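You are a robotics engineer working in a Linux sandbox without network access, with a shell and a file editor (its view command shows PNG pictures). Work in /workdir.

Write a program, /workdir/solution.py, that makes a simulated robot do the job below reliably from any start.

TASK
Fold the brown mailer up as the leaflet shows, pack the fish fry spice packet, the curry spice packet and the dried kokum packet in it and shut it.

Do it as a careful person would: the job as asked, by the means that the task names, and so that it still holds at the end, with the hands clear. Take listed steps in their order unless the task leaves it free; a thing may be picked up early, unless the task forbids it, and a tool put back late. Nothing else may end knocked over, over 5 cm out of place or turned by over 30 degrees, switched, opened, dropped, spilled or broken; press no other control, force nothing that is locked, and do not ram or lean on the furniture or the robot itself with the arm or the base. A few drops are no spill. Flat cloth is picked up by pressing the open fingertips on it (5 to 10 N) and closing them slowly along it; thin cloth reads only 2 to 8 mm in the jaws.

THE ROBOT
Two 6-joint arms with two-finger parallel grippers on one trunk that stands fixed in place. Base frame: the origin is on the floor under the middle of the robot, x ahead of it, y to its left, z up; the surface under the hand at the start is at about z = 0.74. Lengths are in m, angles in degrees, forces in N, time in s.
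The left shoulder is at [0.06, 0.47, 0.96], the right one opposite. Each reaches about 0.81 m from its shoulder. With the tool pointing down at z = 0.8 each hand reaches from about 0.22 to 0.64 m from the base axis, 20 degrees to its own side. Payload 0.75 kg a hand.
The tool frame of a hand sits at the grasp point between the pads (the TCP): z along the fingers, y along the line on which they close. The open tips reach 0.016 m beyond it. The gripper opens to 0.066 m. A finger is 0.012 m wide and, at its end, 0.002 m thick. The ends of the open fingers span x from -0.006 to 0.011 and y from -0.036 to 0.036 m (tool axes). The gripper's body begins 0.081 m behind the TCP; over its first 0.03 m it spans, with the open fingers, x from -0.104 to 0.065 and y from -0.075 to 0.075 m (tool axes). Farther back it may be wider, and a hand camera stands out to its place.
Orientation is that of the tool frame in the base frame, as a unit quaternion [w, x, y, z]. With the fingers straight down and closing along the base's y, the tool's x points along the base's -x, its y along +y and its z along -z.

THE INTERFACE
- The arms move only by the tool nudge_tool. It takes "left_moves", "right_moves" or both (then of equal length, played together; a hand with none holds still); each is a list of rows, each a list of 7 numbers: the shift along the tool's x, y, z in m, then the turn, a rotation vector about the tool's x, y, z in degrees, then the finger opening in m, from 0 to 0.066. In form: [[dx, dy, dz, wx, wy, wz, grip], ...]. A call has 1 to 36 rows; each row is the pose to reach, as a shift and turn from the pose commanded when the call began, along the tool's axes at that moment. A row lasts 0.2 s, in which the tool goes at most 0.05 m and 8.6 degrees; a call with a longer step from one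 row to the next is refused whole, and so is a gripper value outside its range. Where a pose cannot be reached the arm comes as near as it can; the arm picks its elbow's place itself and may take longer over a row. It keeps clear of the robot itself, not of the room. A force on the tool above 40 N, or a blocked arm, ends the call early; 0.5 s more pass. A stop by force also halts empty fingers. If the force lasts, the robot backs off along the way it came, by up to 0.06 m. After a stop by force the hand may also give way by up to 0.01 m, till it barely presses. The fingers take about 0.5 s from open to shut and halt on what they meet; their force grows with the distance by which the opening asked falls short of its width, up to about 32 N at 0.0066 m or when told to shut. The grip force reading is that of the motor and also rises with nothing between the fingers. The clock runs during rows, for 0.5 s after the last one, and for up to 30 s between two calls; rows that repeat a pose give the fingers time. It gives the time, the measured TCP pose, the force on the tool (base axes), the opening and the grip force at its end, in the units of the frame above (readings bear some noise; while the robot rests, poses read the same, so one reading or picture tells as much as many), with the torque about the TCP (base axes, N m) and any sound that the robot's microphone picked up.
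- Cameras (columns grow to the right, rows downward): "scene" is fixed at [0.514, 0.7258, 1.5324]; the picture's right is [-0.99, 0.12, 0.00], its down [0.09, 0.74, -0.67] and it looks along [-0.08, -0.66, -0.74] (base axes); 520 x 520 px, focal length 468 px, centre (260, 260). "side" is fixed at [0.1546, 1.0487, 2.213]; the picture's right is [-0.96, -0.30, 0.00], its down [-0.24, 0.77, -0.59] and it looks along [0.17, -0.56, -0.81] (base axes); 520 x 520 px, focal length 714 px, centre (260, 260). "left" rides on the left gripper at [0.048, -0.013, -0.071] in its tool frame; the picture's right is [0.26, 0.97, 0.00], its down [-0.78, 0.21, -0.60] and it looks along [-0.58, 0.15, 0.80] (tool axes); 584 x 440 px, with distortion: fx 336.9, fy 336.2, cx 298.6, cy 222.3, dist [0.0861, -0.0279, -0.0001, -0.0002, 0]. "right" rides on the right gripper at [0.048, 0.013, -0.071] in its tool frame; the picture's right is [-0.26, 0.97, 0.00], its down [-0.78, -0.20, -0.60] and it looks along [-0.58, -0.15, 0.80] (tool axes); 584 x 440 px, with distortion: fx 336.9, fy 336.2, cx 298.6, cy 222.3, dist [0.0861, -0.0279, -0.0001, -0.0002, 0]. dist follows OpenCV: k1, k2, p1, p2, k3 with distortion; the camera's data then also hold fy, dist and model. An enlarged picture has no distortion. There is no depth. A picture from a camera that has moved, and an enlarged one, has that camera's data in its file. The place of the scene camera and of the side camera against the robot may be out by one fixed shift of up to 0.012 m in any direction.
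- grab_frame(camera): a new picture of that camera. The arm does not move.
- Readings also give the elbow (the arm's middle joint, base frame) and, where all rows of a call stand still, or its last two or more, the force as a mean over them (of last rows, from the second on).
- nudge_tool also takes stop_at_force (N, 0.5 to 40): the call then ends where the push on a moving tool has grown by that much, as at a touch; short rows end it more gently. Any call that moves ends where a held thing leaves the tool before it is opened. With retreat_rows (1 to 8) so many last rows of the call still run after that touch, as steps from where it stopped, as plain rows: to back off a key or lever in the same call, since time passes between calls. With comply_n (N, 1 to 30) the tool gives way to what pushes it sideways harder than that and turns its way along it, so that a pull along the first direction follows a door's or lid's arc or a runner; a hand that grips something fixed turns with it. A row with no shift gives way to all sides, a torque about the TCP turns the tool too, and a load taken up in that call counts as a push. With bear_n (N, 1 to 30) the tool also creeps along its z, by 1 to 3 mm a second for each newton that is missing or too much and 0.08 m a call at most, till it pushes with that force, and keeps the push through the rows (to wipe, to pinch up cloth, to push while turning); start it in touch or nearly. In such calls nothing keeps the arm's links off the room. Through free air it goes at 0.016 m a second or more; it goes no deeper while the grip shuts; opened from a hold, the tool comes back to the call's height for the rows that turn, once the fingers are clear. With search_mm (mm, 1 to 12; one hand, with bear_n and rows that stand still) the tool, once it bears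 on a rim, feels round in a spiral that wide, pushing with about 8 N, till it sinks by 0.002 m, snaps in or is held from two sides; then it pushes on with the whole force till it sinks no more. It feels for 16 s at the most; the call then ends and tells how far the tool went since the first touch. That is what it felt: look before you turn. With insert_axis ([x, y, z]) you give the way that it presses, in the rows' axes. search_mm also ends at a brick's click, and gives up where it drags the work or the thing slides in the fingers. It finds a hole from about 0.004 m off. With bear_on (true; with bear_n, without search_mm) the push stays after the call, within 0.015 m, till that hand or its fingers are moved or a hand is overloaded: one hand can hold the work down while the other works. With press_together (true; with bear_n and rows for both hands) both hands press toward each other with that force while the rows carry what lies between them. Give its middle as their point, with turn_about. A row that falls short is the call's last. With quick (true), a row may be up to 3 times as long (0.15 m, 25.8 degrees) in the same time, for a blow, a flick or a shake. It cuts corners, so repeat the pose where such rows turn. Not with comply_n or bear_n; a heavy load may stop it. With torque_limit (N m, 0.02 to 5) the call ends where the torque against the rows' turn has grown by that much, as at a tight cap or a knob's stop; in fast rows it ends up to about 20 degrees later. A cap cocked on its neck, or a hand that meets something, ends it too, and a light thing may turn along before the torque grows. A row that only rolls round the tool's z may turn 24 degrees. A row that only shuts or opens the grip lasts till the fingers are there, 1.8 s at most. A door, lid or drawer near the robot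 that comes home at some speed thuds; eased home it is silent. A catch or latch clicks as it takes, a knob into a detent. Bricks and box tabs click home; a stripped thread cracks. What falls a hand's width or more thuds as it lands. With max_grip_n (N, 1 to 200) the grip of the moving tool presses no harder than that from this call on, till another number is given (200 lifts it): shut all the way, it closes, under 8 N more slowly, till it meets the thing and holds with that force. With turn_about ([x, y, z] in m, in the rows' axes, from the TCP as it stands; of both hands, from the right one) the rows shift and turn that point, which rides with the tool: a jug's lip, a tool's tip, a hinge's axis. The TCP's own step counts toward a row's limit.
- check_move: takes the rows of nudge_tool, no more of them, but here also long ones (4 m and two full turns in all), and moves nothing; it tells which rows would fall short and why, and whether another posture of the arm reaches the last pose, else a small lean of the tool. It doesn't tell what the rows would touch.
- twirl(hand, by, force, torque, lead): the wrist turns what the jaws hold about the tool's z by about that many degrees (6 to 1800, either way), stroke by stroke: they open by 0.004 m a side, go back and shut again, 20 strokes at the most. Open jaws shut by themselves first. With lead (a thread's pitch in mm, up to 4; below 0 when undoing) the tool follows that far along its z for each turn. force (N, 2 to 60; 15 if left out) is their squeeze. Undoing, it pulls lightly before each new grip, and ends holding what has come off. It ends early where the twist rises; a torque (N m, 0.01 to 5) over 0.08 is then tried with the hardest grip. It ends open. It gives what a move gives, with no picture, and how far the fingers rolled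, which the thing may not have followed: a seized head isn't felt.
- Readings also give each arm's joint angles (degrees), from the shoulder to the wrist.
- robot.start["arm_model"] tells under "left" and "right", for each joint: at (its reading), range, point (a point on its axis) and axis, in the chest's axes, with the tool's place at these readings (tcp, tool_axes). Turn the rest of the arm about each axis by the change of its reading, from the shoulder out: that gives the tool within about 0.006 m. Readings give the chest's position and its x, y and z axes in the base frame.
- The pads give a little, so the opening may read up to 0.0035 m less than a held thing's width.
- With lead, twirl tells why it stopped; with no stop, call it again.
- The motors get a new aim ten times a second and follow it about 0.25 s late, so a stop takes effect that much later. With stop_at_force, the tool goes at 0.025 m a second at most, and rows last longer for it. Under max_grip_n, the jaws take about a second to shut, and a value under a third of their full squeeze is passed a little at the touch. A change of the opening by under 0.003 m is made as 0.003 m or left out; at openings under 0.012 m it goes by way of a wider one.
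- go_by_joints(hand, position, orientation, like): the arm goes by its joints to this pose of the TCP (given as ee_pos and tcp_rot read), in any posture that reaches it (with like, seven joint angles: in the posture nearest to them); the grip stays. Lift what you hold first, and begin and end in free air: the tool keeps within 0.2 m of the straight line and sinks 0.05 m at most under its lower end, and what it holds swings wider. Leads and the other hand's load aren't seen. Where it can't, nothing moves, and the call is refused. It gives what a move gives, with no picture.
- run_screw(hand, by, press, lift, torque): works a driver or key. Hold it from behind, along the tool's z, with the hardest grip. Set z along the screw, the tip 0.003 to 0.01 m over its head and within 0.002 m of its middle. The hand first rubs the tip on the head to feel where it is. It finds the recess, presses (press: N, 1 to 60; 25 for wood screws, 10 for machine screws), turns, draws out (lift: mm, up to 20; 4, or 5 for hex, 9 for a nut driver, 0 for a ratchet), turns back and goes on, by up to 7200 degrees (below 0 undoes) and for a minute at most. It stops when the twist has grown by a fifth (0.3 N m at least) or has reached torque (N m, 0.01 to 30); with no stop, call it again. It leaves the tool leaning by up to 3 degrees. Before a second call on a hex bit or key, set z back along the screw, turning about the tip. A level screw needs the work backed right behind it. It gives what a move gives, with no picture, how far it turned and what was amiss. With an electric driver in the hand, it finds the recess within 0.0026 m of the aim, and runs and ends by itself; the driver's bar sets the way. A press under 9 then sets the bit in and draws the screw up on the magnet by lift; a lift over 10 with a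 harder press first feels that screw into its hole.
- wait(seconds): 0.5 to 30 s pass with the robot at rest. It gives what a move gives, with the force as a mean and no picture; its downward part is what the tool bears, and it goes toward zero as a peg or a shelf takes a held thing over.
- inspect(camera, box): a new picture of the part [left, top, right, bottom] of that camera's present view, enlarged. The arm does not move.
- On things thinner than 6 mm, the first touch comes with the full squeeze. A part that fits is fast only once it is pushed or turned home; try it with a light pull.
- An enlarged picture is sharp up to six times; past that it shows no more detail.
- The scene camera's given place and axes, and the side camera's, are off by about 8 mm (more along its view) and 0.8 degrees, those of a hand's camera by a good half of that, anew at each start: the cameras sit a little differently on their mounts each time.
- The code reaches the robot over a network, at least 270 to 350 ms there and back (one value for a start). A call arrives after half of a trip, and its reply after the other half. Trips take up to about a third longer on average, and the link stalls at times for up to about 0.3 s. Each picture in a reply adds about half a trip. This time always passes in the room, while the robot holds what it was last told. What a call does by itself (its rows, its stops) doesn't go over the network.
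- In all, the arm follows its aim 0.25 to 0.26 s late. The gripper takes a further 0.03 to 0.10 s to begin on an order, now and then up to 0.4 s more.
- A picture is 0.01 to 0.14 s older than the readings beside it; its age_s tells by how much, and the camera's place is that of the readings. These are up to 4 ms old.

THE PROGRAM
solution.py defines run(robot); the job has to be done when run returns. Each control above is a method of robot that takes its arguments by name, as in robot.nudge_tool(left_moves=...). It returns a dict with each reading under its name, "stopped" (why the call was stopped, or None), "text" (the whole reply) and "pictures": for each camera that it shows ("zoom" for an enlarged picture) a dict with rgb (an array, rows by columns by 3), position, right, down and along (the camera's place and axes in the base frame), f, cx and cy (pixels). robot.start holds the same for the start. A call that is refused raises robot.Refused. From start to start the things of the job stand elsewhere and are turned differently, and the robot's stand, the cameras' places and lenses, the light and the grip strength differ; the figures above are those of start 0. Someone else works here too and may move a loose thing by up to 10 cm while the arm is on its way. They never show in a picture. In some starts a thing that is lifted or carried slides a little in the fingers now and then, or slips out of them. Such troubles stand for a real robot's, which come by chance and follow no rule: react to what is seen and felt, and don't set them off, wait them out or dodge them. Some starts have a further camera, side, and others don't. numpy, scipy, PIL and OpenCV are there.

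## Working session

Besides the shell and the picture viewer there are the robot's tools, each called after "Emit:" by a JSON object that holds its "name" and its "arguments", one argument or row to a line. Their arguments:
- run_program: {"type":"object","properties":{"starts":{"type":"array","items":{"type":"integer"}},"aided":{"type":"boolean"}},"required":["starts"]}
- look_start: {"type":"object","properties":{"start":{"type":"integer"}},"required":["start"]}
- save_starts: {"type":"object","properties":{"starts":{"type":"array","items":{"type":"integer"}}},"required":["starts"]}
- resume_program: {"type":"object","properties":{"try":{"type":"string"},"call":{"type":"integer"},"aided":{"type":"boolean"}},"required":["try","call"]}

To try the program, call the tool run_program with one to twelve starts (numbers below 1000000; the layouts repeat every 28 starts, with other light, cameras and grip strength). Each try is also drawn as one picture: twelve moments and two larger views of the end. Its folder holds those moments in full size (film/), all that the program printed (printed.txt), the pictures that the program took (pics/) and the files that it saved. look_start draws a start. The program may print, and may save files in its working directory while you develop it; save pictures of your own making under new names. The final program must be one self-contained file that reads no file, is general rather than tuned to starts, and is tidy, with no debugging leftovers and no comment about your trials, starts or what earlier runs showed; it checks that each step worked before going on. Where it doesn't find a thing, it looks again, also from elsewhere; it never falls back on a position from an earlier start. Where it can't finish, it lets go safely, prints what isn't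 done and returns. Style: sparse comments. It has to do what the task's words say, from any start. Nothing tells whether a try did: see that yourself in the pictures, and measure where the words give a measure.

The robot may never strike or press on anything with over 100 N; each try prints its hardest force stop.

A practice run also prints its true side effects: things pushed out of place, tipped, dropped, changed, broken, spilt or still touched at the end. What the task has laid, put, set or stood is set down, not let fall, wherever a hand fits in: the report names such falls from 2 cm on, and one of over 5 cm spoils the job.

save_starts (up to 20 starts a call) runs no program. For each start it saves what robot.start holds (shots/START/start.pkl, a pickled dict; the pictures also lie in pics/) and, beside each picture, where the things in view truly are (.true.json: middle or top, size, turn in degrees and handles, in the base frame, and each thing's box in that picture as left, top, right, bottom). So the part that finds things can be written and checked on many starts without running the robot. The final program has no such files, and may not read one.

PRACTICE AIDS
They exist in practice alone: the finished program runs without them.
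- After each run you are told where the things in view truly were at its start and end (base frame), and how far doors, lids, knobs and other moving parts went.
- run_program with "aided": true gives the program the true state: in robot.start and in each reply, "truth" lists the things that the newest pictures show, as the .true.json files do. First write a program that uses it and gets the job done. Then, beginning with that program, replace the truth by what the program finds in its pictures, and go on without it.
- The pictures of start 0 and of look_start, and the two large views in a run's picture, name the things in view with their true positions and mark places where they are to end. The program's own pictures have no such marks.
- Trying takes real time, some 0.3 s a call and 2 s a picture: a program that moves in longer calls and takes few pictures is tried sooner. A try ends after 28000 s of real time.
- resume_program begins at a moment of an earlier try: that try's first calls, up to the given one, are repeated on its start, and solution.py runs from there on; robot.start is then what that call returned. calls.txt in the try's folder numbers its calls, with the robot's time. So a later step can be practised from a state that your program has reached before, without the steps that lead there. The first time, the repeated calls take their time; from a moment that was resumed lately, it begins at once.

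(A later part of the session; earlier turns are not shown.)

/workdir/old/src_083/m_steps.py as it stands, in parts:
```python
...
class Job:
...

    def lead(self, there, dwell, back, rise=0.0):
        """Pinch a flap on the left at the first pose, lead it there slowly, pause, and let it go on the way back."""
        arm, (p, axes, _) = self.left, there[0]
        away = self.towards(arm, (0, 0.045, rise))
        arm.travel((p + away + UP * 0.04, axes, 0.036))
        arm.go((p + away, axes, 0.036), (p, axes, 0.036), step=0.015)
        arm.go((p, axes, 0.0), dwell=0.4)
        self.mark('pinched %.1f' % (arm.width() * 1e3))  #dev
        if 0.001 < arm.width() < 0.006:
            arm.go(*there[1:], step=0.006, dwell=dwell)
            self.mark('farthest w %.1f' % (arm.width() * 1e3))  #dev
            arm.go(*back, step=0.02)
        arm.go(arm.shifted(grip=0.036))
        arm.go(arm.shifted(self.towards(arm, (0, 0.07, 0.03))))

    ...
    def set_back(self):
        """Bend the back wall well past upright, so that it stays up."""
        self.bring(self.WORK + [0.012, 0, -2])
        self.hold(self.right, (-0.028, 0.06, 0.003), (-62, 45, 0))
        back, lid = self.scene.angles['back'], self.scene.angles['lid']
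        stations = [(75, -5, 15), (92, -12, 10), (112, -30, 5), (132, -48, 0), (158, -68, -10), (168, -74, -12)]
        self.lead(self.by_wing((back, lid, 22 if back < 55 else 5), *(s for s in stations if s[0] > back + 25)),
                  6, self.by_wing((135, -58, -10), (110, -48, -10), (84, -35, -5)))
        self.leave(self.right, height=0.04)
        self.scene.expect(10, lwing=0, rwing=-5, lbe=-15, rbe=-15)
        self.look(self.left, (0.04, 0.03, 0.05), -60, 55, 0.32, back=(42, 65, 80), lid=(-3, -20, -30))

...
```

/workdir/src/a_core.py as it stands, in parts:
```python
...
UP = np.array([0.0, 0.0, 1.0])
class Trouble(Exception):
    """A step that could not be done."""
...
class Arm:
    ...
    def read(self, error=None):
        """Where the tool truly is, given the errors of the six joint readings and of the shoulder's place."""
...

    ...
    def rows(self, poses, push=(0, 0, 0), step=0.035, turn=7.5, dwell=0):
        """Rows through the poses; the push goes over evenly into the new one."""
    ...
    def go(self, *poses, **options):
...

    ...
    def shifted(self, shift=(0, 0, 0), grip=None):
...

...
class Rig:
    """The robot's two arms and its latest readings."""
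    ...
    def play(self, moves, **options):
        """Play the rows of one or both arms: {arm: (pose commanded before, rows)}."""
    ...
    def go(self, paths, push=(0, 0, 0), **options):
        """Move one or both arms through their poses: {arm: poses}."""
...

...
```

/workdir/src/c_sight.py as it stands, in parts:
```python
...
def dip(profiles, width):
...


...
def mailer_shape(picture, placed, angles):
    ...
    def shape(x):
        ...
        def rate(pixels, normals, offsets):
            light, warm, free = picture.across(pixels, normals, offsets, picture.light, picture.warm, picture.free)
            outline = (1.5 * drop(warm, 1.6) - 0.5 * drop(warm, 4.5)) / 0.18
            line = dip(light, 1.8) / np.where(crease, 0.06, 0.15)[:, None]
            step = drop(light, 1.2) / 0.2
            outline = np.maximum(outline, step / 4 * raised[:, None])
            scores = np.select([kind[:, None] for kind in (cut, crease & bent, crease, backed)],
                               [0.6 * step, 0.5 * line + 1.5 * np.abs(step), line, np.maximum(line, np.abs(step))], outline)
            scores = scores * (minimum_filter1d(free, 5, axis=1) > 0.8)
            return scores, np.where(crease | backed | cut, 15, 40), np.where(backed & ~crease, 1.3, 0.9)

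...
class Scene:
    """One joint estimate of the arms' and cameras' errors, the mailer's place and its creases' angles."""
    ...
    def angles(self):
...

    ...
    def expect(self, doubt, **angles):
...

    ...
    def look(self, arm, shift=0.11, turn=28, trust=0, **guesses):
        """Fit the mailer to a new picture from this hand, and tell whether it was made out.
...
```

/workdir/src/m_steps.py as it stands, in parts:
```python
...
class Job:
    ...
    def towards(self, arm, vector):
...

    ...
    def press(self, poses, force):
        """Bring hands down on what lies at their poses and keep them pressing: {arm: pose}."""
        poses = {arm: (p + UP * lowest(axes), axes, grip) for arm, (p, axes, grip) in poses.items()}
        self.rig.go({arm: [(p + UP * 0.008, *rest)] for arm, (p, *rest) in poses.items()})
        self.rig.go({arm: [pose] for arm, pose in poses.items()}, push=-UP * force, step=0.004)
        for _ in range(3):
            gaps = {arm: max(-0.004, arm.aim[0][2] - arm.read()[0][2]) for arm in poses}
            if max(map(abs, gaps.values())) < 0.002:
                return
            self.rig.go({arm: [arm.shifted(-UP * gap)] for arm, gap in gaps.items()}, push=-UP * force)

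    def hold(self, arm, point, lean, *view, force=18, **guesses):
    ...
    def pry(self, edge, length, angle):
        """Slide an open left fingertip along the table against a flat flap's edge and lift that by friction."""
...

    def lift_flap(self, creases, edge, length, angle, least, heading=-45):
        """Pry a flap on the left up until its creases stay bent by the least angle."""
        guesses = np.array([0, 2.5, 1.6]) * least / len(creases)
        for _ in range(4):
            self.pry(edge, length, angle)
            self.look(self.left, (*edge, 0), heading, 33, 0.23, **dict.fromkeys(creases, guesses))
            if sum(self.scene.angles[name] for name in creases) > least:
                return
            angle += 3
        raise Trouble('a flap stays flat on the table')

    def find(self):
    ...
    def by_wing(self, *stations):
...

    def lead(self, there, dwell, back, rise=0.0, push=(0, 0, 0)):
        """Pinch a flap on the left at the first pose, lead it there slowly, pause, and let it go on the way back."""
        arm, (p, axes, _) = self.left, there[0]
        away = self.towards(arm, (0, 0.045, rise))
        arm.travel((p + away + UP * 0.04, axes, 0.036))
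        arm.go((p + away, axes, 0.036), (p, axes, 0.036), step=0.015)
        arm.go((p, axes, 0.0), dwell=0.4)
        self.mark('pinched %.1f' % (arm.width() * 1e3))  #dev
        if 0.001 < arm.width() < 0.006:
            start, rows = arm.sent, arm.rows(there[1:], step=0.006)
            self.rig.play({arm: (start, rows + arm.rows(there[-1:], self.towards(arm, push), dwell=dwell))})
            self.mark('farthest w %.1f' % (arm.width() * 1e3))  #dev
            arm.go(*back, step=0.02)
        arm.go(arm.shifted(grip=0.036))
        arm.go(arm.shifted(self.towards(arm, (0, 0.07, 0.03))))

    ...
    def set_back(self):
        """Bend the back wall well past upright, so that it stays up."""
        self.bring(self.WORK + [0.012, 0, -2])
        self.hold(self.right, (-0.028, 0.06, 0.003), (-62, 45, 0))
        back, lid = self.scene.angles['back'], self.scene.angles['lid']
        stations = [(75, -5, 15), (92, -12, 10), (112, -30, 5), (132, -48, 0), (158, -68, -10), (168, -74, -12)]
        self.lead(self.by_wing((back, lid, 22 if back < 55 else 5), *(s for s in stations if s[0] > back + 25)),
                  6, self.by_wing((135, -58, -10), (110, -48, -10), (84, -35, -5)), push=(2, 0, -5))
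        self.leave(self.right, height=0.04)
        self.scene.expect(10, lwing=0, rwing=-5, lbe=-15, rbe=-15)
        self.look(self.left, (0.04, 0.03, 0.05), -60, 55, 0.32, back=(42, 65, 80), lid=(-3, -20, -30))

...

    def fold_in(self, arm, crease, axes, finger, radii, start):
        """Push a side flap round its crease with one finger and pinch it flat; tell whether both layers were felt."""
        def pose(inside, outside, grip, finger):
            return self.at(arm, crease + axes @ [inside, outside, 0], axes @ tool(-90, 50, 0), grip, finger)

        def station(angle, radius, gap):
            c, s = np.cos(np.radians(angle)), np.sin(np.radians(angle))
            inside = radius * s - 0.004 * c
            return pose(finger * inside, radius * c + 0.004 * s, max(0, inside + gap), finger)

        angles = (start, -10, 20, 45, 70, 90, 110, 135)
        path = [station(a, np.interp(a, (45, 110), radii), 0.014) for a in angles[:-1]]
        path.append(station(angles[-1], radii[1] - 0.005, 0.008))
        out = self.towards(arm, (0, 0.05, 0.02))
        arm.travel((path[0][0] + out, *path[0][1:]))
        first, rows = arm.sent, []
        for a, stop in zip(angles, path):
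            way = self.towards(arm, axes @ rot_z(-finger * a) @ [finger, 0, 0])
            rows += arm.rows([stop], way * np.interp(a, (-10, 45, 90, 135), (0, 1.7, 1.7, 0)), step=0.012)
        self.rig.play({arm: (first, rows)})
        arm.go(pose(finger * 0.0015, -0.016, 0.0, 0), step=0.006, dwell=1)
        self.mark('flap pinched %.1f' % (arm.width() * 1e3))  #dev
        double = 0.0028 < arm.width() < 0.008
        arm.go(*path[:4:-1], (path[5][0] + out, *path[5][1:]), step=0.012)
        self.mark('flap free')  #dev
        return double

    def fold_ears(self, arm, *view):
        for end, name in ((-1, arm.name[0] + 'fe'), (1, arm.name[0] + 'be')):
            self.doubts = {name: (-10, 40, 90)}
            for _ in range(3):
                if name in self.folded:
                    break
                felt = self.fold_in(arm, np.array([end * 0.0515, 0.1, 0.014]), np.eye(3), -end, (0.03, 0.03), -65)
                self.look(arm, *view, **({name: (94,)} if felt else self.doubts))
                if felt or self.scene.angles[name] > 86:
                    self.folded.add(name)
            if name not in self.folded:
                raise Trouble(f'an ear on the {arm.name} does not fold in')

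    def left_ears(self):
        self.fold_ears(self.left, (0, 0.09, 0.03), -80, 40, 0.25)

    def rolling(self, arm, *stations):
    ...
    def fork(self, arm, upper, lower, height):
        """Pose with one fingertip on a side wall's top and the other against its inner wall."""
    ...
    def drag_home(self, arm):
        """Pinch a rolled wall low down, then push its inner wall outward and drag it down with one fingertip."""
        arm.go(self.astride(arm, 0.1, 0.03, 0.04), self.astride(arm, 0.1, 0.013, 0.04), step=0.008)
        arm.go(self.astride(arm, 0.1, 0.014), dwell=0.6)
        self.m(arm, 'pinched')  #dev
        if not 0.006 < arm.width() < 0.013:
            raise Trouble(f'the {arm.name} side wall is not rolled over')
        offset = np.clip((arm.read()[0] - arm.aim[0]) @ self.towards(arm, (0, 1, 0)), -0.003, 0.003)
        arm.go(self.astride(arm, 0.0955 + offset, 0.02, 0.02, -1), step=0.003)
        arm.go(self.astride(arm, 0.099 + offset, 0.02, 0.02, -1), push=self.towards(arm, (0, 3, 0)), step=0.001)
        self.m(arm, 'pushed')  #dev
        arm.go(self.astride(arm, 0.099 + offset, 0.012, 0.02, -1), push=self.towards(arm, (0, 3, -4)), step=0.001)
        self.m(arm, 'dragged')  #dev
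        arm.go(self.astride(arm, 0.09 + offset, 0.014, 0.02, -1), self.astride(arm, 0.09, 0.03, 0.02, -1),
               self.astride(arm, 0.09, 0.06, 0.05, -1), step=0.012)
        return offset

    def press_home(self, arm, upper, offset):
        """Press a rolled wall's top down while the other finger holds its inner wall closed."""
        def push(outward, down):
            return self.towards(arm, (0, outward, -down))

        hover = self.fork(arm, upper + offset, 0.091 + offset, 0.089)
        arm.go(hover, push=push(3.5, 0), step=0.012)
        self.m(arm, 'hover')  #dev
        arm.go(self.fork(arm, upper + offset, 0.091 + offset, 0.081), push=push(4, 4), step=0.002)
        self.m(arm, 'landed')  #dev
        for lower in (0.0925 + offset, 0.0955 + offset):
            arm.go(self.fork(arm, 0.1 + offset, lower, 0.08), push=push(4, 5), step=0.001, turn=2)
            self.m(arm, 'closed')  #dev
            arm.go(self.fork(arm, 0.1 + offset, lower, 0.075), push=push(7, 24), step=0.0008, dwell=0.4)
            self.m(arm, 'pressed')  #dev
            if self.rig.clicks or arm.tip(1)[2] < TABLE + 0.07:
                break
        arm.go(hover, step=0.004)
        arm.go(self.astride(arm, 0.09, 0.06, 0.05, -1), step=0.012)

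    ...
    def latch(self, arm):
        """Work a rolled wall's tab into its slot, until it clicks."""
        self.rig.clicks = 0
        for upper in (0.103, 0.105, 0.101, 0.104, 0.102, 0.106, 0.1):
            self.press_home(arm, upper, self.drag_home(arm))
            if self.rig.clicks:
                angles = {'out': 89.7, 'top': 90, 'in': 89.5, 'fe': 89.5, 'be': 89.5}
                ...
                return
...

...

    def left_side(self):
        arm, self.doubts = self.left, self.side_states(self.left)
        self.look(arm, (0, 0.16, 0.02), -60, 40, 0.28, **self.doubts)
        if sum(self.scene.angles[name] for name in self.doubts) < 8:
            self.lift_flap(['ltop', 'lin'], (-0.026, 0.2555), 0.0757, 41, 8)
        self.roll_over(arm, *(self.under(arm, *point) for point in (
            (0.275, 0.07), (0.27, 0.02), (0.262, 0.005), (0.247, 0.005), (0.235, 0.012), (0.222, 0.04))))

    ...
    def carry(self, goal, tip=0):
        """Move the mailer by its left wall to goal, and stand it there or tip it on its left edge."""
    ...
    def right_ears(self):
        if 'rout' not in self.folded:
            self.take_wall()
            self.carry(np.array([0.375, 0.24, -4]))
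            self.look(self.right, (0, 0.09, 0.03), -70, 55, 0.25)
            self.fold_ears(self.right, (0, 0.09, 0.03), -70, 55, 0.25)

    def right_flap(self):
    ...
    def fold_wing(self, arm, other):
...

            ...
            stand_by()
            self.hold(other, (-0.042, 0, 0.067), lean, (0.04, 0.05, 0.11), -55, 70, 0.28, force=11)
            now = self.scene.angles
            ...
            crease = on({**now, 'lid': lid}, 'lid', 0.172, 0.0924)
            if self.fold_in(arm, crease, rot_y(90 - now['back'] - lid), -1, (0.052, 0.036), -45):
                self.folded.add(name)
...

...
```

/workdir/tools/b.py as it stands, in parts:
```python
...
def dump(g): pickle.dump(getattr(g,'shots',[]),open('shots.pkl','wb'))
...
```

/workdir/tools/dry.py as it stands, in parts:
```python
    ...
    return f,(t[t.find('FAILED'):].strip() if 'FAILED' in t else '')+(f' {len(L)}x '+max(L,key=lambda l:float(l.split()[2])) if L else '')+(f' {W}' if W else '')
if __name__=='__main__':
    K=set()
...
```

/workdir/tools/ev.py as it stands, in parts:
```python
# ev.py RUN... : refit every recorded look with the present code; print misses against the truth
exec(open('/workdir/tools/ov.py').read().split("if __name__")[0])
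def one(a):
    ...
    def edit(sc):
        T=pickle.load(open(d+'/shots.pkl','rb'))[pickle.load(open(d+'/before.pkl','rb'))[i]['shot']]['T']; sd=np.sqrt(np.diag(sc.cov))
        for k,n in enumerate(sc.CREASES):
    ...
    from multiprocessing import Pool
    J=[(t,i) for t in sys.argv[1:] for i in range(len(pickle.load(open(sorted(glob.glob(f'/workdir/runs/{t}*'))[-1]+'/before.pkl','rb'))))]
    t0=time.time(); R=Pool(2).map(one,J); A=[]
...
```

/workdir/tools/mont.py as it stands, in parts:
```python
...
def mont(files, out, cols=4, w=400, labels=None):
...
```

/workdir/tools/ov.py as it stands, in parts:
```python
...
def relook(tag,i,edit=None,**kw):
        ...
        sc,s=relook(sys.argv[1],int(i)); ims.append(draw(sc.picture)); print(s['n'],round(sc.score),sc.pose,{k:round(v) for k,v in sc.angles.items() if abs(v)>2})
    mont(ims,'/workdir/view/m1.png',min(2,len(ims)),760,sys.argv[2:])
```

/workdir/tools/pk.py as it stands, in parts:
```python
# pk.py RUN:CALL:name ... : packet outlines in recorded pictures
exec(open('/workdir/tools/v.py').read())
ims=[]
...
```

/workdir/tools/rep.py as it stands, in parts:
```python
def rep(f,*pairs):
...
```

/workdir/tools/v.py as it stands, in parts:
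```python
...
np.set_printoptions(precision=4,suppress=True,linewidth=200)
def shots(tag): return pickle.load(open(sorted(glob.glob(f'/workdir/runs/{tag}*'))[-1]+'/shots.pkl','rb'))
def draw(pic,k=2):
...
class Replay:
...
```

```bash
cd /workdir && cat tools/rep.py; python3 - <<'EOF'
import pickle,numpy as np
np.set_printoptions(precision=1,suppress=True,linewidth=200)
for s,rng in (('087_start6',(195,205)),('087_start53',(0,0))):
    C=pickle.load(open(f'/workdir/runs/{s}/log.pkl','rb'))
    for i in range(*rng):
        c=C[i-1]
        if 'right_joint angles' in c: print(i,c['call'][0],len(c['call'][1].get('right_moves',[])),np.array(c['right_joint angles']),np.array(c['right_ee_pos'])*1e3,c['right_wrist_torque'],c['right_contact_force'],c['clock'])
st=pickle.load(open('/workdir/shots/0/start.pkl','rb'))
print([j['range'] for j in st['arm_model']['right']['joints']] if 'joints' in st['arm_model']['right'] else st['arm_model']['right'])
EOF
for s in 53 48 37; do sed -n '/>> left_ears/,/>> left_side/p;/>> right_ears/,/>> right_flap/p' runs/087_start$s/log.txt | grep -E "e=1[0-9][0-9]|rbe=[3-8][0-9]" | grep -v "##" | sed -E 's/(lwing|lid|tuck|lin|ltop|lout|front|rwing)=-?[0-9]+(\(-?[0-9]+\))?\??( |$)//g; s/\[ +/[/g; s/ +/ /g' | cut -c1-150; done
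```

```text
def rep(f,*pairs):
    p='/workdir/src/'+f; s=open(p).read()
    for a,b in zip(pairs[::2],pairs[1::2]):
        assert s.count(a)==1,(s.count(a),a)
        s=s.replace(a,b)
    open(p,'w').write(s)
195 nudge_tool 9 [  62.4   43.5    0.    95.   102.4   16.1 -128.2] [283.   72.7 775.5] [0.04, 0.04, 0.11] [0.6, 0.6, 1.7] 380.0
196 nudge_tool 14 [ 61.7  58.3   0.   67.4  65.5  17.1 -89.3] [331.  145.9 760.3] [0.0, -0.05, -0.15] [-1.1, -5.0, 2.9] 384.1
197 nudge_tool 6 [ 62.4  58.3   0.   67.5  64.7  16.8 -87.9] [324.1 149.  760.1] [-0.06, 0.06, 0.0] [3.2, 2.4, 0.6] 386.2
198 nudge_tool 8 [  58.6   46.2    0.    89.2   90.5   18.4 -118.5] [319.4  76.7 776.5] [0.01, 0.0, 0.02] [2.5, 2.5, -3.6] 388.7
199 nudge_tool 8 [65.2 31.5  0.  86.3 -1.1 32.  -8.9] [302.5  49.4 871.8] [0.1, -0.02, 0.02] [0.5, -0.4, -2.0] 391.1
201 nudge_tool 6 [ 45.8  59.    0.   60.9  57.8  33.3 -91.6] [456.1  70.5 780.2] [-0.04, -0.1, -0.07] [-2.8, -3.3, 1.7] 394.0
202 nudge_tool 14 [ 52.2  68.    0.   49.5  57.7  23.2 -85.7] [442.6 131.8 756.8] [-0.05, 0.01, 0.19] [3.1, -4.0, 0.7] 397.7
203 nudge_tool 6 [ 53.6  68.1   0.   50.8  62.8  20.1 -90. ] [433.3 139.7 753.8] [0.02, 0.05, 0.19] [3.4, 0.0, -0.7] 399.8
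204 nudge_tool 8 [ 49.2  55.2   0.   69.7  64.8  28.7 -97.7] [416.5  76.6 777.4] [0.06, 0.08, 0.1] [3.6, 2.9, -3.6] 402.2
{'at': [50.24, 6.41, 0.0, 80.7, -0.1, 93.76, 49.99], 'range': [[-175.0, 175.0], [-104.0, 70.0], [0.0, 0.0], [2.0, 178.0], [-175.0, 175.0], [-105.0, 126.0], [-175.0, 175.0]], 'point': [[0.06, -0.47, -0.048], [0.06, -0.47, 0.0], [0.06, -0.47, 0.0], [0.1193, -0.3988, 0.2915], [0.247, -0.2452, 0.3016], [0.3109, -0.1684, 0.3066], [0.31, -0.1698, 0.2019]], 'axis': [[0.0, 0.0, 1.0], [-0.7688, 0.6395, 0.0], [0.0, 0.0, 0.0], [-0.7688, 0.6395, 0.0], [0.6387, 0.7678, 0.0505], [-0.7687, 0.6396, -0.0017], [-0.0083, -0.0126, -0.9999]], 'slides': [False, False, False, False, False, False, False], 'tcp': [0.3093, -0.171, 0.1069], 'tool_axes': [[-1.0, -0.0034, 0.0076], [-0.0035, 0.9999, -0.0126], [-0.0075, -0.0126, -0.9999]]}
182 355s l [351 340 766] [2 3 0] F [2 2 -3] w28.7 | 388 232 0 -5/0 back=74 lbe=-17 lfe=124 rbe=-17 rfe=-8
183 357s l [347 339 766] [3 3 0] F [4 2 0] w3.2 | 390 230 0 -6/0 back=74 lbe=-17 lfe=172 rbe=-17 rfe=-8
188 368s l [447 332 767] [3 5 1] F [-1 2 -1] w28.3 | 391 229 0 -7/0 back=78 lbe=120 lfe=95 rbe=-17 rfe=-8
189 370s l [452 330 768] [3 5 2] F [-4 3 2] w3.2 | 391 228 0 -7/0 back=89 lbe=172 lfe=95 rbe=-17 rfe=-8
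232 457s r [330 144 766] [8 -5 0] F [-1 -5 2] w28.7 | 376 237 -1 -3/0 lbe=90 lfe=90 rbe=-17 rfe=120
233 460s r [323 148 766] [6 -3 0] F [4 6 0] w3.5 | 378 239 0 -2/0 lbe=90 lfe=90 rbe=-18 rfe=172
238 472s r [419 146 766] [-2 0 0] F [0 0 1] w28.7 | 377 240 -1 -2/0 back=89 lbe=90 lfe=90 rbe=134 rfe=94
239 474s r [422 146 766] [-4 -1 -1] F [-2 -6 7] w4.6 | 376 240 -1 -3/0 back=90 lbe=90 lfe=90 rbe=172 rfe=94
128 248s l [374 333 768] [2 3 1] F [4 2 -3] w28.5 | 403 224 0 -10/0 back=76 lbe=-17 lfe=126 rbe=-17
129 250s l [372 332 768] [5 3 1] F [4 3 -1] w3.1 | 404 223 0 -11/0 back=75 lbe=-17 lfe=172 rbe=-17
134 260s l [469 316 767] [1 6 1] F [1 3 -3] w28.9 | 402 222 0 -11/0 back=76 lbe=122 lfe=94 rbe=-17
135 262s l [473 315 768] [1 6 2] F [-6 5 6] w3.5 | 403 221 -1 -11/0 back=88 lbe=172 lfe=94 rbe=-17
180 352s r [332 146 767] [7 -4 0] F [0 -4 2] w28.1 | 376 240 -1 -2/0 lbe=90 lfe=90 rbe=-17 rfe=123
181 354s r [326 148 767] [5 -2 0] F [2 2 -2] w3.5 | 378 242 -1 -1/0 lbe=90 lfe=90 rbe=-17 rfe=172
186 366s r [445 133 766] [21 -15 0] F [2 -4 3] w28.5 | 375 243 -1 -3/0 lbe=90 lfe=90 rbe=46 rfe=93 
187 368s r [436 142 764] [8 -7 -2] F [2 0 1] w0.0 | 375 243 -1 -3/0 back=90 lbe=90 lfe=90 rbe=45 rfe=93 
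192 380s r [403 143 768] [3 -2 1] F [-4 -7 2] w28.9 | 371 242 0 -5/0 back=90 lbe=90 lfe=90 rbe=123 rfe=93 
193 382s r [412 141 769] [7 -5 3] F [-4 -8 2] w3.9 | 370 242 0 -5/1 back=90 lbe=90 lfe=90 rbe=172 rfe=93 
142 277s l [369 326 767] [2 4 1] F [4 2 -3] w28.4 | 409 220 0 -6/0 back=76 lbe=-18 lfe=128 rbe=-18
143 279s l [365 325 768] [3 4 1] F [3 2 1] w3.6 | 410 218 0 -7/0 back=76 lbe=-18 lfe=172 rbe=-18
148 290s l [461 317 767] [0 7 0] F [-2 2 -1] w28.4 | 410 218 -1 -7/0 back=78 lbe=118 lfe=94 rbe=-17
149 292s l [467 316 768] [3 8 1] F [-3 3 2] w3.4 | 410 218 0 -7/0 back=89 lbe=172 lfe=94 rbe=-17
194 381s r [330 145 766] [7 -4 0] F [-1 -5 3] w28.7 | 381 240 0 -2/0 lbe=90 lfe=90 rbe=-17 rfe=126
195 383s r [325 147 766] [7 -3 0] F [5 5 0] w3.9 | 383 242 -1 -1/0 lbe=90 lfe=90 rbe=-17 rfe=172
200 395s r [444 132 767] [21 -16 0] F [0 -6 6] w28.4 | 382 245 -1 -2/0 lbe=90 lfe=90 rbe=46 rfe=93 
201 397s r [435 140 763] [8 -9 -3] F [3 1 0] w0.0 | 381 245 -1 -2/0 back=90 lbe=90 lfe=90 rbe=47 rfe=93 
206 409s r [401 140 767] [1 -4 0] F [-4 -7 2] w28.3 | 376 242 -1 -4/0 back=90 lbe=90 lfe=90 rbe=123 rfe=93 
207 411s r [411 139 767] [7 -5 1] F [-4 -8 3] w4.1 | 376 242 0 -5/0 back=90 lbe=90 lfe=90 rbe=172 rfe=93 
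```

```bash
cd /workdir && cp -r src old/src_087 && cat > tools/ev2.py <<'EOF'
# ev2.py OUT [guess] RUN... : refit recorded looks; store errors
exec(open('/workdir/tools/v.py').read())
import os
for pair in eval(os.environ.get('SUB','[]')):
    s=open('/workdir/src/c_sight.py').read(); assert pair[0] in s
if os.environ.get('SUB'):
    s=open('/workdir/src/c_sight.py').read()
    for a,b in eval(os.environ['SUB']): s=s.replace(a,b)
    exec(s); Scene.report=lambda s,a:None
cv2.setNumThreads(1)
def one(d):
    S=pickle.load(open(d+'/shots.pkl','rb')); out=[]
    for i,B in enumerate(pickle.load(open(d+'/before.pkl','rb'))):
        G=B['guesses']; s=S[B['shot']]; T=s['T']
        if sys.argv[2]=='guess' and len(G)<=2: continue
        rp=Replay(s['r']); rp.shot=s['pic']; rig=Rig(rp); sc=Scene(rig); sc.x,sc.cov=B['x'].copy(),B['cov'].copy(); sc.mounted={rig.left,rig.right}; sc.level=dict(B['level'])
        sd=np.sqrt(np.diag(sc.cov))
        for k,n in enumerate(sc.CREASES):
            if n in T and abs(sc.x[33+k]-T[n]['now'])>2*sd[33+k]+2: sc.x[33+k]=T[n]['now']
        sc.look(getattr(rig,s['cam']),**G); sd=dict(zip(sc.CREASES,np.sqrt(np.diag(sc.cov))[33:]))
        out.append((d.split('/')[-1],i,sc.score,{n:(a-T[n]['now'],sd[n],n in G) for n,a in sc.angles.items() if n in T and (sd[n]>.25 or n in G)},sc.pose))
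    return out
if __name__=='__main__':
    from multiprocessing import Pool
    D=[d for t in sys.argv[3:] for d in sorted(glob.glob(f'/workdir/runs/{t}*'))]; t0=time.time()
    R=sum(Pool(2).map(one,D,1),[]); pickle.dump(R,open(f'/tmp/ev_{sys.argv[1]}.pkl','wb'))
    A=np.array([abs(e[0]) for r in R for e in r[3].values()]); G=np.array([abs(e[0]) for r in R for e in r[3].values() if e[2]])
    print(sys.argv[1],len(R),'looks, score %.0f, error mean %.2f, >6: %d; guessed mean %.2f >6: %d >12: %d; %.0f s'%(np.mean([r[2] for r in R]),A.mean(),(A>6).sum(),G.mean(),(G>6).sum(),(G>12).sum(),time.time()-t0))
EOF
export OMP_NUM_THREADS=1 OPENBLAS_NUM_THREADS=1; timeout 570 python3 tools/ev2.py base guess 087_start38 087_start53 087_start36 087_start6 087_start43 087_start48
```

```text
base 126 looks, score 108, error mean 2.23, >6: 51; guessed mean 4.67 >6: 15 >12: 10; 65 s
```

```bash
cd /workdir && sed -n '/>> front_wall/,/>> hold_front/p' runs/087_start53/notes.txt | sed -E 's/(lbe|rbe|rwing|lwing|lid|tuck|back)=-?[0-9]+(\(-?[0-9]+\))?\??( |$)//g; s/\[ +/[/g; s/ +/ /g' | cut -c1-170
```

```text
87 168s >> front_wall
93 look l 149/m134 2 4 -0.1 
hold off [-0. 0. 7.]
98 pried -7.8/-1.2 2.6/-1.1 32.0/41.4 | 387 223 -1 -6/0 lfe=68 
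101 look l 115/124/119 0 5 0.6 lfe=31(32) 
104 pinched 1.8 | 387 223 -1 -6/0 lfe=51 
105 farthest w 7.3 | 394 221 3 -7/2 front=36 lfe=45 rout=3
110 look l 82/120 0 5 0.6 front=17(16) lfe=32(32) 
115 look l 134 1 5 0.6 front=17(16) lfe=32(32) 
hold off [-1. -4. 7.]
120 front held | 416 215 1 -15/1 front=120 lfe=8 rout=2
124 look l -59/-68/-30/-31/m56/m83/m136/m92 1 6 0.7 front=71(69) lfe=22(20) rfe=-3(-1) 
jump left True [-2. -0. -3.]
135 look l 148/m136 0 6 0.7 front=69(69) lfe=19(20) rfe=-3(-1)? 
jump right True [-3. 1. 5.]
141 look l 140 -0 5 0.8 front=70(69) lfe=23(20) rfe=-3(-1)? 
hold off [-11. -0. 7.]
146 front held | 416 222 -1 -18/0 front=127 rfe=-20
150 look l -53/-54/-10/-3/m62/m81/m124/m127 1 5 0.6 front=77(75) lfe=14(12) rfe=-9(-8) 
jump left True [-1. -3. -4.]
161 look l 152/m138 1 6 0.7 front=72(74) lfe=13(12) rfe=-9(-8)? 
jump right True [1. 3. 3.]
jump left True [1. 0. -6.]
171 look l 145/m133 2 6 0.9 front=76 lfe=13(12) rfe=-9(-8)? 
172 336s >> hold_front
```

```bash
cd /workdir && export OMP_NUM_THREADS=1 OPENBLAS_NUM_THREADS=1; cat > tools/evc.py <<'EOF'
import sys,pickle
A,B=[pickle.load(open(f'/tmp/ev_{n}.pkl','rb')) for n in sys.argv[1:3]]
for a,b in zip(A,B):
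    d={n:'%+.0f→%+.0f'%(e[0],b[3][n][0]) for n,e in a[3].items() if n in b[3] and max(abs(e[0]),abs(b[3][n][0]))>(6 if e[2] else 10) and (len(sys.argv)>3 or abs(abs(e[0])-abs(b[3][n][0]))>4)}
    if d: print(a[0],a[1],'%.0f→%.0f'%(a[2],b[2]),d)
EOF
R="087_start38 087_start53 087_start36 087_start6 087_start43 087_start48"
SUB='[("step / 4 * raised[:, None]","np.abs(step) / 3 * raised[:, None]")]' python3 tools/ev2.py v1 guess $R; python3 tools/evc.py base v1 all
```

```text
v1 126 looks, score 110, error mean 2.18, >6: 54; guessed mean 4.79 >6: 18 >12: 11; 67 s
087_start38 7 35→39 {'lwing': '-27→-1'}
087_start38 8 39→37 {'lwing': '-22→-22'}
087_start38 9 37→37 {'lwing': '-24→-24'}
087_start38 10 37→37 {'lwing': '-25→-25'}
087_start38 14 38→38 {'lwing': '-21→-21'}
087_start38 15 38→38 {'lwing': '-24→-24'}
087_start38 16 39→39 {'lwing': '-25→-25'}
087_start38 17 40→39 {'lwing': '-25→-25'}
087_start38 42 92→91 {'rtop': '-12→-12', 'rin': '+11→+11'}
087_start38 44 117→123 {'rtop': '+9→+9', 'rin': '-6→-6'}
087_start38 50 73→80 {'tuck': '-9→+1'}
087_start38 57 33→34 {'tuck': '+8→+8'}
087_start53 13 141→143 {'lwing': '+13→+12'}
087_start53 18 136→137 {'lwing': '+25→+24'}
087_start53 27 129→130 {'lwing': '+18→+18'}
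087_start53 43 105→112 {'lwing': '+13→-2'}
087_start53 46 131→138 {'rwing': '+67→+36'}
087_start53 49 48→57 {'tuck': '+2→+7'}
087_start36 15 140→144 {'lwing': '+13→+12'}
087_start36 20 116→122 {'lwing': '+19→+24'}
087_start36 23 159→164 {'lwing': '+23→+23'}
087_start36 24 145→148 {'lwing': '+26→+27'}
087_start36 41 76→76 {'tuck': '-1→-10', 'lwing': '+17→+12'}
087_start36 45 30→33 {'lid': '+3→-30', 'tuck': '+6→-28'}
087_start6 13 159→159 {'lwing': '+6→-20'}
087_start6 18 120→120 {'lwing': '+13→+13'}
087_start6 31 109→107 {'rin': '+19→+19'}
087_start6 33 101→100 {'rin': '+15→+14'}
087_start6 35 111→121 {'rin': '+18→+16'}
087_start6 40 125→125 {'rin': '+14→+14'}
087_start6 42 101→99 {'rin': '+15→+13'}
087_start6 44 99→98 {'rin': '+15→+13'}
087_start6 49 96→94 {'rin': '+15→+15'}
087_start6 51 115→115 {'rin': '+16→+16'}
087_start6 53 113→113 {'rin': '+14→+14'}
087_start43 17 121→132 {'lwing': '+23→+22'}
087_start43 21 146→147 {'lwing': '+30→+23'}
087_start43 41 84→83 {'lwing': '+20→+6'}
087_start43 44 96→96 {'rwing': '+10→+7'}
087_start43 47 33→35 {'tuck': '-1→+8'}
087_start48 12 149→148 {'lwing': '+11→+11'}
087_start48 17 122→123 {'lwing': '+26→+27'}
087_start48 38 101→103 {'lwing': '+16→+8'}
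087_start48 41 110→106 {'rwing': '+70→+75'}
```

```bash
cd /workdir && export OMP_NUM_THREADS=1 OPENBLAS_NUM_THREADS=1; R="087_start38 087_start53 087_start36 087_start6 087_start43 087_start48"
SUB='[("step / 4 * raised[:, None]","np.maximum(step / 4, -dip(light, 1.6) / 0.25) * raised[:, None]")]' python3 tools/ev2.py v2 guess $R; python3 tools/evc.py base v2
SUB='[("[0.6 * step,","[0.6 * np.abs(step),")]' python3 tools/ev2.py v3 guess $R; python3 tools/evc.py base v3
SUB='[("[0.6 * step,","[0.6 * np.abs(step),"),("step / 4 * raised[:, None]","step / 2 * raised[:, None]")]' python3 tools/ev2.py v4 guess $R; python3 tools/evc.py base v4
```

```text
v2 126 looks, score 111, error mean 1.96, >6: 40; guessed mean 3.46 >6: 9 >12: 9; 71 s
087_start38 7 35→40 {'lwing': '-27→+2'}
087_start38 42 92→90 {'rtop': '-12→-2', 'rin': '+11→+1'}
087_start38 44 117→110 {'rtop': '+9→+4'}
087_start38 50 73→80 {'tuck': '-9→-4'}
087_start38 57 33→33 {'tuck': '+8→+17'}
087_start53 13 141→151 {'lwing': '+13→-3'}
087_start53 18 136→113 {'lwing': '+25→+3'}
087_start53 27 129→134 {'lwing': '+18→+10'}
087_start53 43 105→123 {'lwing': '+13→+20'}
087_start53 46 131→130 {'rwing': '+67→-1'}
087_start36 20 116→104 {'lwing': '+19→+1'}
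087_start36 23 159→173 {'lwing': '+23→+16'}
087_start6 18 120→133 {'lwing': '+13→+2'}
087_start6 35 111→109 {'rin': '+18→+27'}
087_start43 21 146→140 {'lwing': '+30→+23'}
087_start43 44 96→91 {'rwing': '+10→-40'}
087_start48 17 122→141 {'lwing': '+26→-1'}
087_start48 38 101→98 {'lwing': '+16→-1'}
087_start48 41 110→111 {'rwing': '+70→+5'}
v3 126 looks, score 111, error mean 2.09, >6: 53; guessed mean 3.87 >6: 15 >12: 10; 70 s
087_start38 7 35→35 {'lwing': '-27→-22'}
087_start38 14 38→38 {'lwing': '-21→-27'}
087_start38 15 38→36 {'lwing': '-24→-19'}
087_start38 50 73→89 {'tuck': '-9→+2'}
087_start38 57 33→26 {'lid': '-1→-35', 'tuck': '+8→-23'}
087_start53 18 136→141 {'lwing': '+25→+16'}
087_start53 43 105→120 {'lwing': '+13→-4'}
087_start53 46 131→131 {'rwing': '+67→+4'}
087_start43 47 33→35 {'tuck': '-1→+7'}
087_start48 38 101→105 {'lwing': '+16→+11'}
087_start48 41 110→108 {'rwing': '+70→+10'}
v4 126 looks, score 111, error mean 2.17, >6: 57; guessed mean 4.45 >6: 19 >12: 12; 68 s
087_start38 7 35→35 {'lwing': '-27→-22'}
087_start38 14 38→38 {'lwing': '-21→-27'}
087_start38 15 38→36 {'lwing': '-24→-19'}
087_start38 42 92→94 {'rtop': '-12→-5', 'rin': '+11→+4'}
087_start38 50 73→92 {'tuck': '-9→+2'}
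087_start38 57 33→31 {'lid': '-1→-35', 'tuck': '+8→-21'}
087_start53 18 136→119 {'lwing': '+25→-6'}
087_start53 43 105→115 {'lwing': '+13→-4'}
087_start53 46 131→133 {'rwing': '+67→+38'}
087_start53 49 48→62 {'tuck': '+2→+8'}
087_start6 18 120→111 {'lwing': '+13→-2'}
087_start6 31 109→102 {'rin': '+19→+15'}
087_start6 49 96→101 {'rin': '+15→+21'}
087_start6 53 113→110 {'rin': '+14→+22'}
087_start43 44 96→107 {'rwing': '+10→-27'}
087_start43 47 33→34 {'tuck': '-1→+7'}
087_start48 17 122→116 {'lwing': '+26→-3'}
087_start48 22 144→153 {'lin': '+2→+6'}
087_start48 38 101→107 {'lwing': '+16→-5'}
087_start48 41 110→117 {'rwing': '+70→-1'}
```

```bash
cd /workdir && python3 - <<'EOF'
exec(open('/workdir/tools/rep.py').read())
rep('c_sight.py',"outline = np.maximum(outline, step / 4 * raised[:, None])","outline = np.maximum(outline, np.maximum(step / 4, -dip(light, 1.6) / 0.25) * raised[:, None])")
exec(open('/workdir/tools/ov.py').read().split("if __name__")[0])
ims=[]
for i in (8,15):
    sc,s=relook('087_start38',i); print(sc.scores,sc.angles['lwing'])
    sc,s=relook('087_start38',i,lwing=(28,)); print(sc.scores,sc.angles['lwing'])
    im=draw(sc.picture,5); ims.append(im.crop((700,600,1700,1350)))
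mont(ims,'/workdir/view/m1.png',2,760,['a','b'])
EOF
```

```text
['38', '35', '34', 'm20', 'm18', 'm18'] 5.195355195752821
['40'] 28.9084268281381
['38', '33', '33'] 3.2513690863169433
['39', 'm25'] 29.37162933742543
```

View /workdir/view/m1.png

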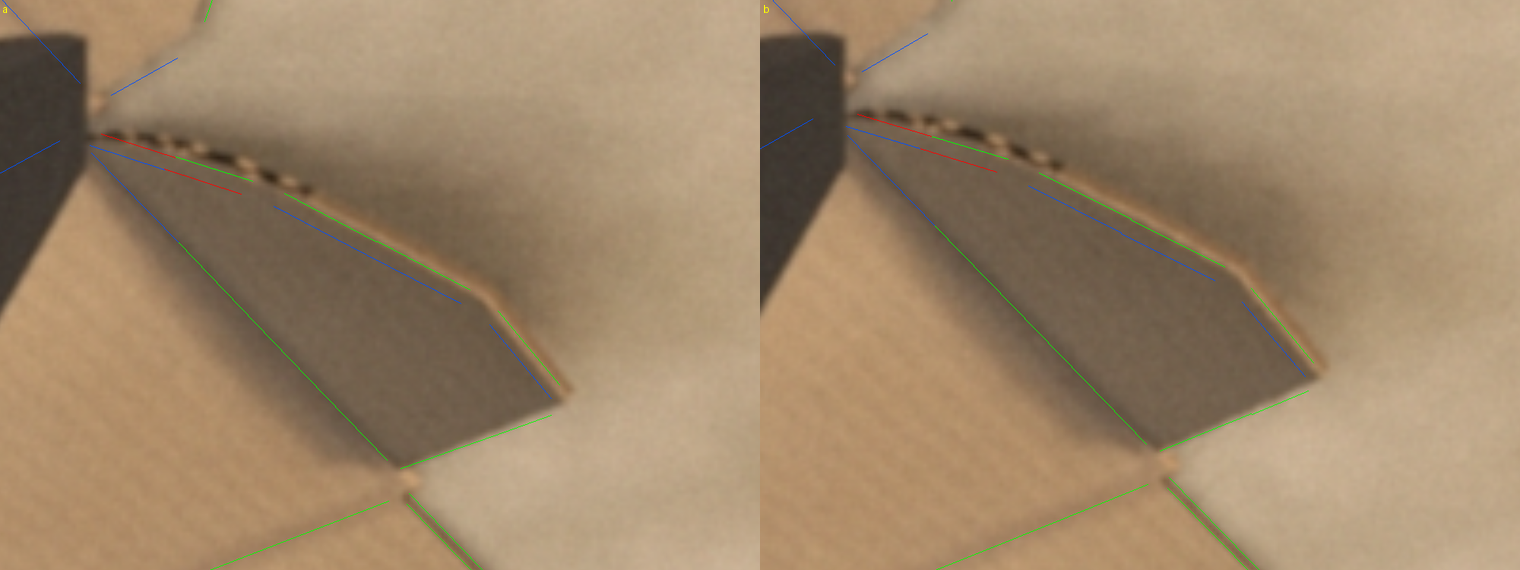

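```bash
cd /workdir && python3 - <<'EOF'
exec(open('/workdir/tools/rep.py').read())
rep('m_steps.py',
"def lead(self, there, dwell, back, rise=0.0, push=(0, 0, 0)):","def lead(self, there, dwell, back, rise=0.0):",
"""            start, rows = arm.sent, arm.rows(there[1:], step=0.006)
            self.rig.play({arm: (start, rows + arm.rows(there[-1:], self.towards(arm, push), dwell=dwell))})
""","""            arm.go(*there[1:], step=0.006, dwell=dwell)
""",
"(84, -35, -5)), push=(2, 0, -5))","(84, -35, -5)))",
"""            self.rig.go({arm: [arm.shifted(-UP * gap)] for arm, gap in gaps.items()}, push=-UP * force)
""","""            self.rig.go({arm: [arm.shifted(UP * (z - gap)) for z in (0.002, 0)] for arm, gap in gaps.items()}, push=-UP * force)
""",
"0.28, force=11)","0.28, force=13)",
'''    def lift_flap(self, creases, edge, length, angle, least, heading=-45):
        """Pry a flap on the left up until its creases stay bent by the least angle."""
        guesses = np.array([0, 2.5, 1.6]) * least / len(creases)
        for _ in range(4):
            self.pry(edge, length, angle)
            self.look(self.left, (*edge, 0), heading, 33, 0.23, **dict.fromkeys(creases, guesses))
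            if sum(self.scene.angles[name] for name in creases) > least:
                return
            angle += 3
        raise Trouble('a flap stays flat on the table')
''','''    def lift_flap(self, creases, edge, length, angle, least, heading=-45, tries=2):
        """Pry a flap on the left up, and tell whether its creases are seen to stay bent by the least angle."""
        guesses = np.array([0, 2.5, 1.7]) * least / len(creases)
        for tried in range(tries):
            self.pry(edge, length, angle + 3 * tried)
            self.look(self.left, (*edge, 0), heading - 30 * (tried % 2), 33, 0.23, **dict.fromkeys(creases, guesses))
            if sum(self.scene.angles[name] for name in creases) > least:
                return True
        return False
''',
"""        if sum(self.scene.angles[name] for name in self.doubts) < 8:
            self.lift_flap(['ltop', 'lin'], (-0.026, 0.2555), 0.0757, 41, 8)
""","""        if self.scene.angles['back'] < 81.5:
            self.straighten_back()
        flat = sum(self.scene.angles[name] for name in self.doubts) < 8
        if flat and not self.lift_flap(['ltop', 'lin'], (-0.026, 0.2555), 0.0757, 41, 8, tries=4):
            raise Trouble('the left flap stays flat on the table')
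""",
'''    def left_side(self):
''','''    def straighten_back(self):
        """Draw a sagging back wall forward, or its ear props the side wall up."""
        back, lid, wing = (self.scene.angles[name] for name in ('back', 'lid', 'lwing'))
        self.lead(self.by_wing((back, lid, wing), (96, lid, wing)), 1, self.by_wing((86, lid, wing)))
        self.scene.expect(3, back=83)
        self.look(self.left, (0, 0.16, 0.02), -60, 40, 0.28)

    def left_side(self):
''',
'''    def fold_ears(self, arm, *view):
        for end, name in ((-1, arm.name[0] + 'fe'), (1, arm.name[0] + 'be')):
            self.doubts = {name: (-10, 40, 90)}
            for _ in range(3):
                if name in self.folded:
                    break
                felt = self.fold_in(arm, np.array([end * 0.0515, 0.1, 0.014]), np.eye(3), -end, (0.03, 0.03), -65)
                self.look(arm, *view, **({name: (94,)} if felt else self.doubts))
                if felt or self.scene.angles[name] > 86:
                    self.folded.add(name)
            if name not in self.folded:
                raise Trouble(f'an ear on the {arm.name} does not fold in')

    def left_ears(self):
        self.fold_ears(self.left, (0, 0.09, 0.03), -80, 40, 0.25)
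''','''    def fold_ear(self, arm, name, *view):
        end, self.doubts = 1 if name[1] == 'b' else -1, {name: (-10, 40, 90)}
        for tried in range(3):
            felt = self.fold_in(arm, np.array([end * 0.0515, 0.1, 0.014]), np.eye(3), -end, (0.036, 0.03), -60, 2.2)
            self.look(arm, *view, **({name: (94,)} if felt else self.doubts))
            if felt or tried == 2 and self.scene.angles[name] > 86:
                return self.folded.add(name)
        raise Trouble(f'an ear on the {arm.name} does not fold in')

    def left_ears(self):
        for name in ('lfe', 'lbe'):
            if name not in self.folded:
                self.fold_ear(self.left, name, (0, 0.09, 0.03), -80, 40, 0.25)
''',
"def fold_in(self, arm, crease, axes, finger, radii, start):","def fold_in(self, arm, crease, axes, finger, radii, start, force):",
"(0, 1.7, 1.7, 0)","(0, force, force, 0)",
"(0.052, 0.036), -45):","(0.052, 0.036), -45, 1.7):",
"""            self.carry(np.array([0.375, 0.24, -4]))
            self.look(self.right, (0, 0.09, 0.03), -70, 55, 0.25)
            self.fold_ears(self.right, (0, 0.09, 0.03), -70, 55, 0.25)
""","""            view = (0, 0.09, 0.03), -70, 55, 0.25
            for name, goal in (('rbe', (0.355, 0.238, -7)), ('rfe', (0.377, 0.24, -4))):
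                self.carry(np.array(goal))
                if name not in self.folded:
                    self.look(self.right, *view)
                    self.fold_ear(self.right, name, *view)
""",
"offset = np.clip((arm.read()[0] - arm.aim[0]) @ self.towards(arm, (0, 1, 0)), -0.003, 0.003)","offset = np.clip((arm.read()[0] - arm.aim[0]) @ self.towards(arm, (0, 1, 0)), -0.003, 0.007)",
"""        for upper in (0.103, 0.105, 0.101, 0.104, 0.102, 0.106, 0.1):
            self.press_home(arm, upper, self.drag_home(arm))
""","""        for attempt, limit in enumerate((0.003, 0.007, 0.007)):
            self.press_home(arm, min(limit, self.drag_home(arm)))
""",
"def press_home(self, arm, upper, offset):","def press_home(self, arm, offset):",
"hover = self.fork(arm, upper + offset,","hover = self.fork(arm, 0.103 + offset,",
"arm.go(self.fork(arm, upper + offset,","arm.go(self.fork(arm, 0.103 + offset,",
)
EOF
grep -n "def latch" -A12 src/m_steps.py; grep -n "def drag_home" -A18 src/m_steps.py
```

```text
448:    def latch(self, arm):
449-        """Work a rolled wall's tab into its slot, until it clicks."""
450-        self.rig.clicks = 0
451-        for attempt, limit in enumerate((0.003, 0.007, 0.007)):
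452-            self.press_home(arm, min(limit, self.drag_home(arm)))
453-            if self.rig.clicks:
454-                angles = {'out': 89.7, 'top': 90, 'in': 89.5, 'fe': 89.5, 'be': 89.5}
455-                self.scene.lock(front=89.7, back=90, **{arm.name[0] + name: angle for name, angle in angles.items()})
456-                return
457-        raise Trouble(f'the {arm.name} side wall does not latch')
458-
459-    def side_states(self, arm):
460-        """How a side flap may stand when the work on it has broken off."""
407:    def drag_home(self, arm):
408-        """Pinch a rolled wall low down, then push its inner wall outward and drag it down with one fingertip."""
409-        arm.go(self.astride(arm, 0.1, 0.03, 0.04), self.astride(arm, 0.1, 0.013, 0.04), step=0.008)
410-        arm.go(self.astride(arm, 0.1, 0.014), dwell=0.6)
411-        self.m(arm, 'pinched')  #dev
412-        if not 0.006 < arm.width() < 0.013:
413-            raise Trouble(f'the {arm.name} side wall is not rolled over')
414-        offset = np.clip((arm.read()[0] - arm.aim[0]) @ self.towards(arm, (0, 1, 0)), -0.003, 0.007)
415-        arm.go(self.astride(arm, 0.0955 + offset, 0.02, 0.02, -1), step=0.003)
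416-        arm.go(self.astride(arm, 0.099 + offset, 0.02, 0.02, -1), push=self.towards(arm, (0, 3, 0)), step=0.001)
417-        self.m(arm, 'pushed')  #dev
418-        arm.go(self.astride(arm, 0.099 + offset, 0.012, 0.02, -1), push=self.towards(arm, (0, 3, -4)), step=0.001)
419-        self.m(arm, 'dragged')  #dev
420-        arm.go(self.astride(arm, 0.09 + offset, 0.014, 0.02, -1), self.astride(arm, 0.09, 0.03, 0.02, -1),
421-               self.astride(arm, 0.09, 0.06, 0.05, -1), step=0.012)
422-        return offset
423-
424-    def press_home(self, arm, offset):
425-        """Press a rolled wall's top down while the other finger holds its inner wall closed."""
```

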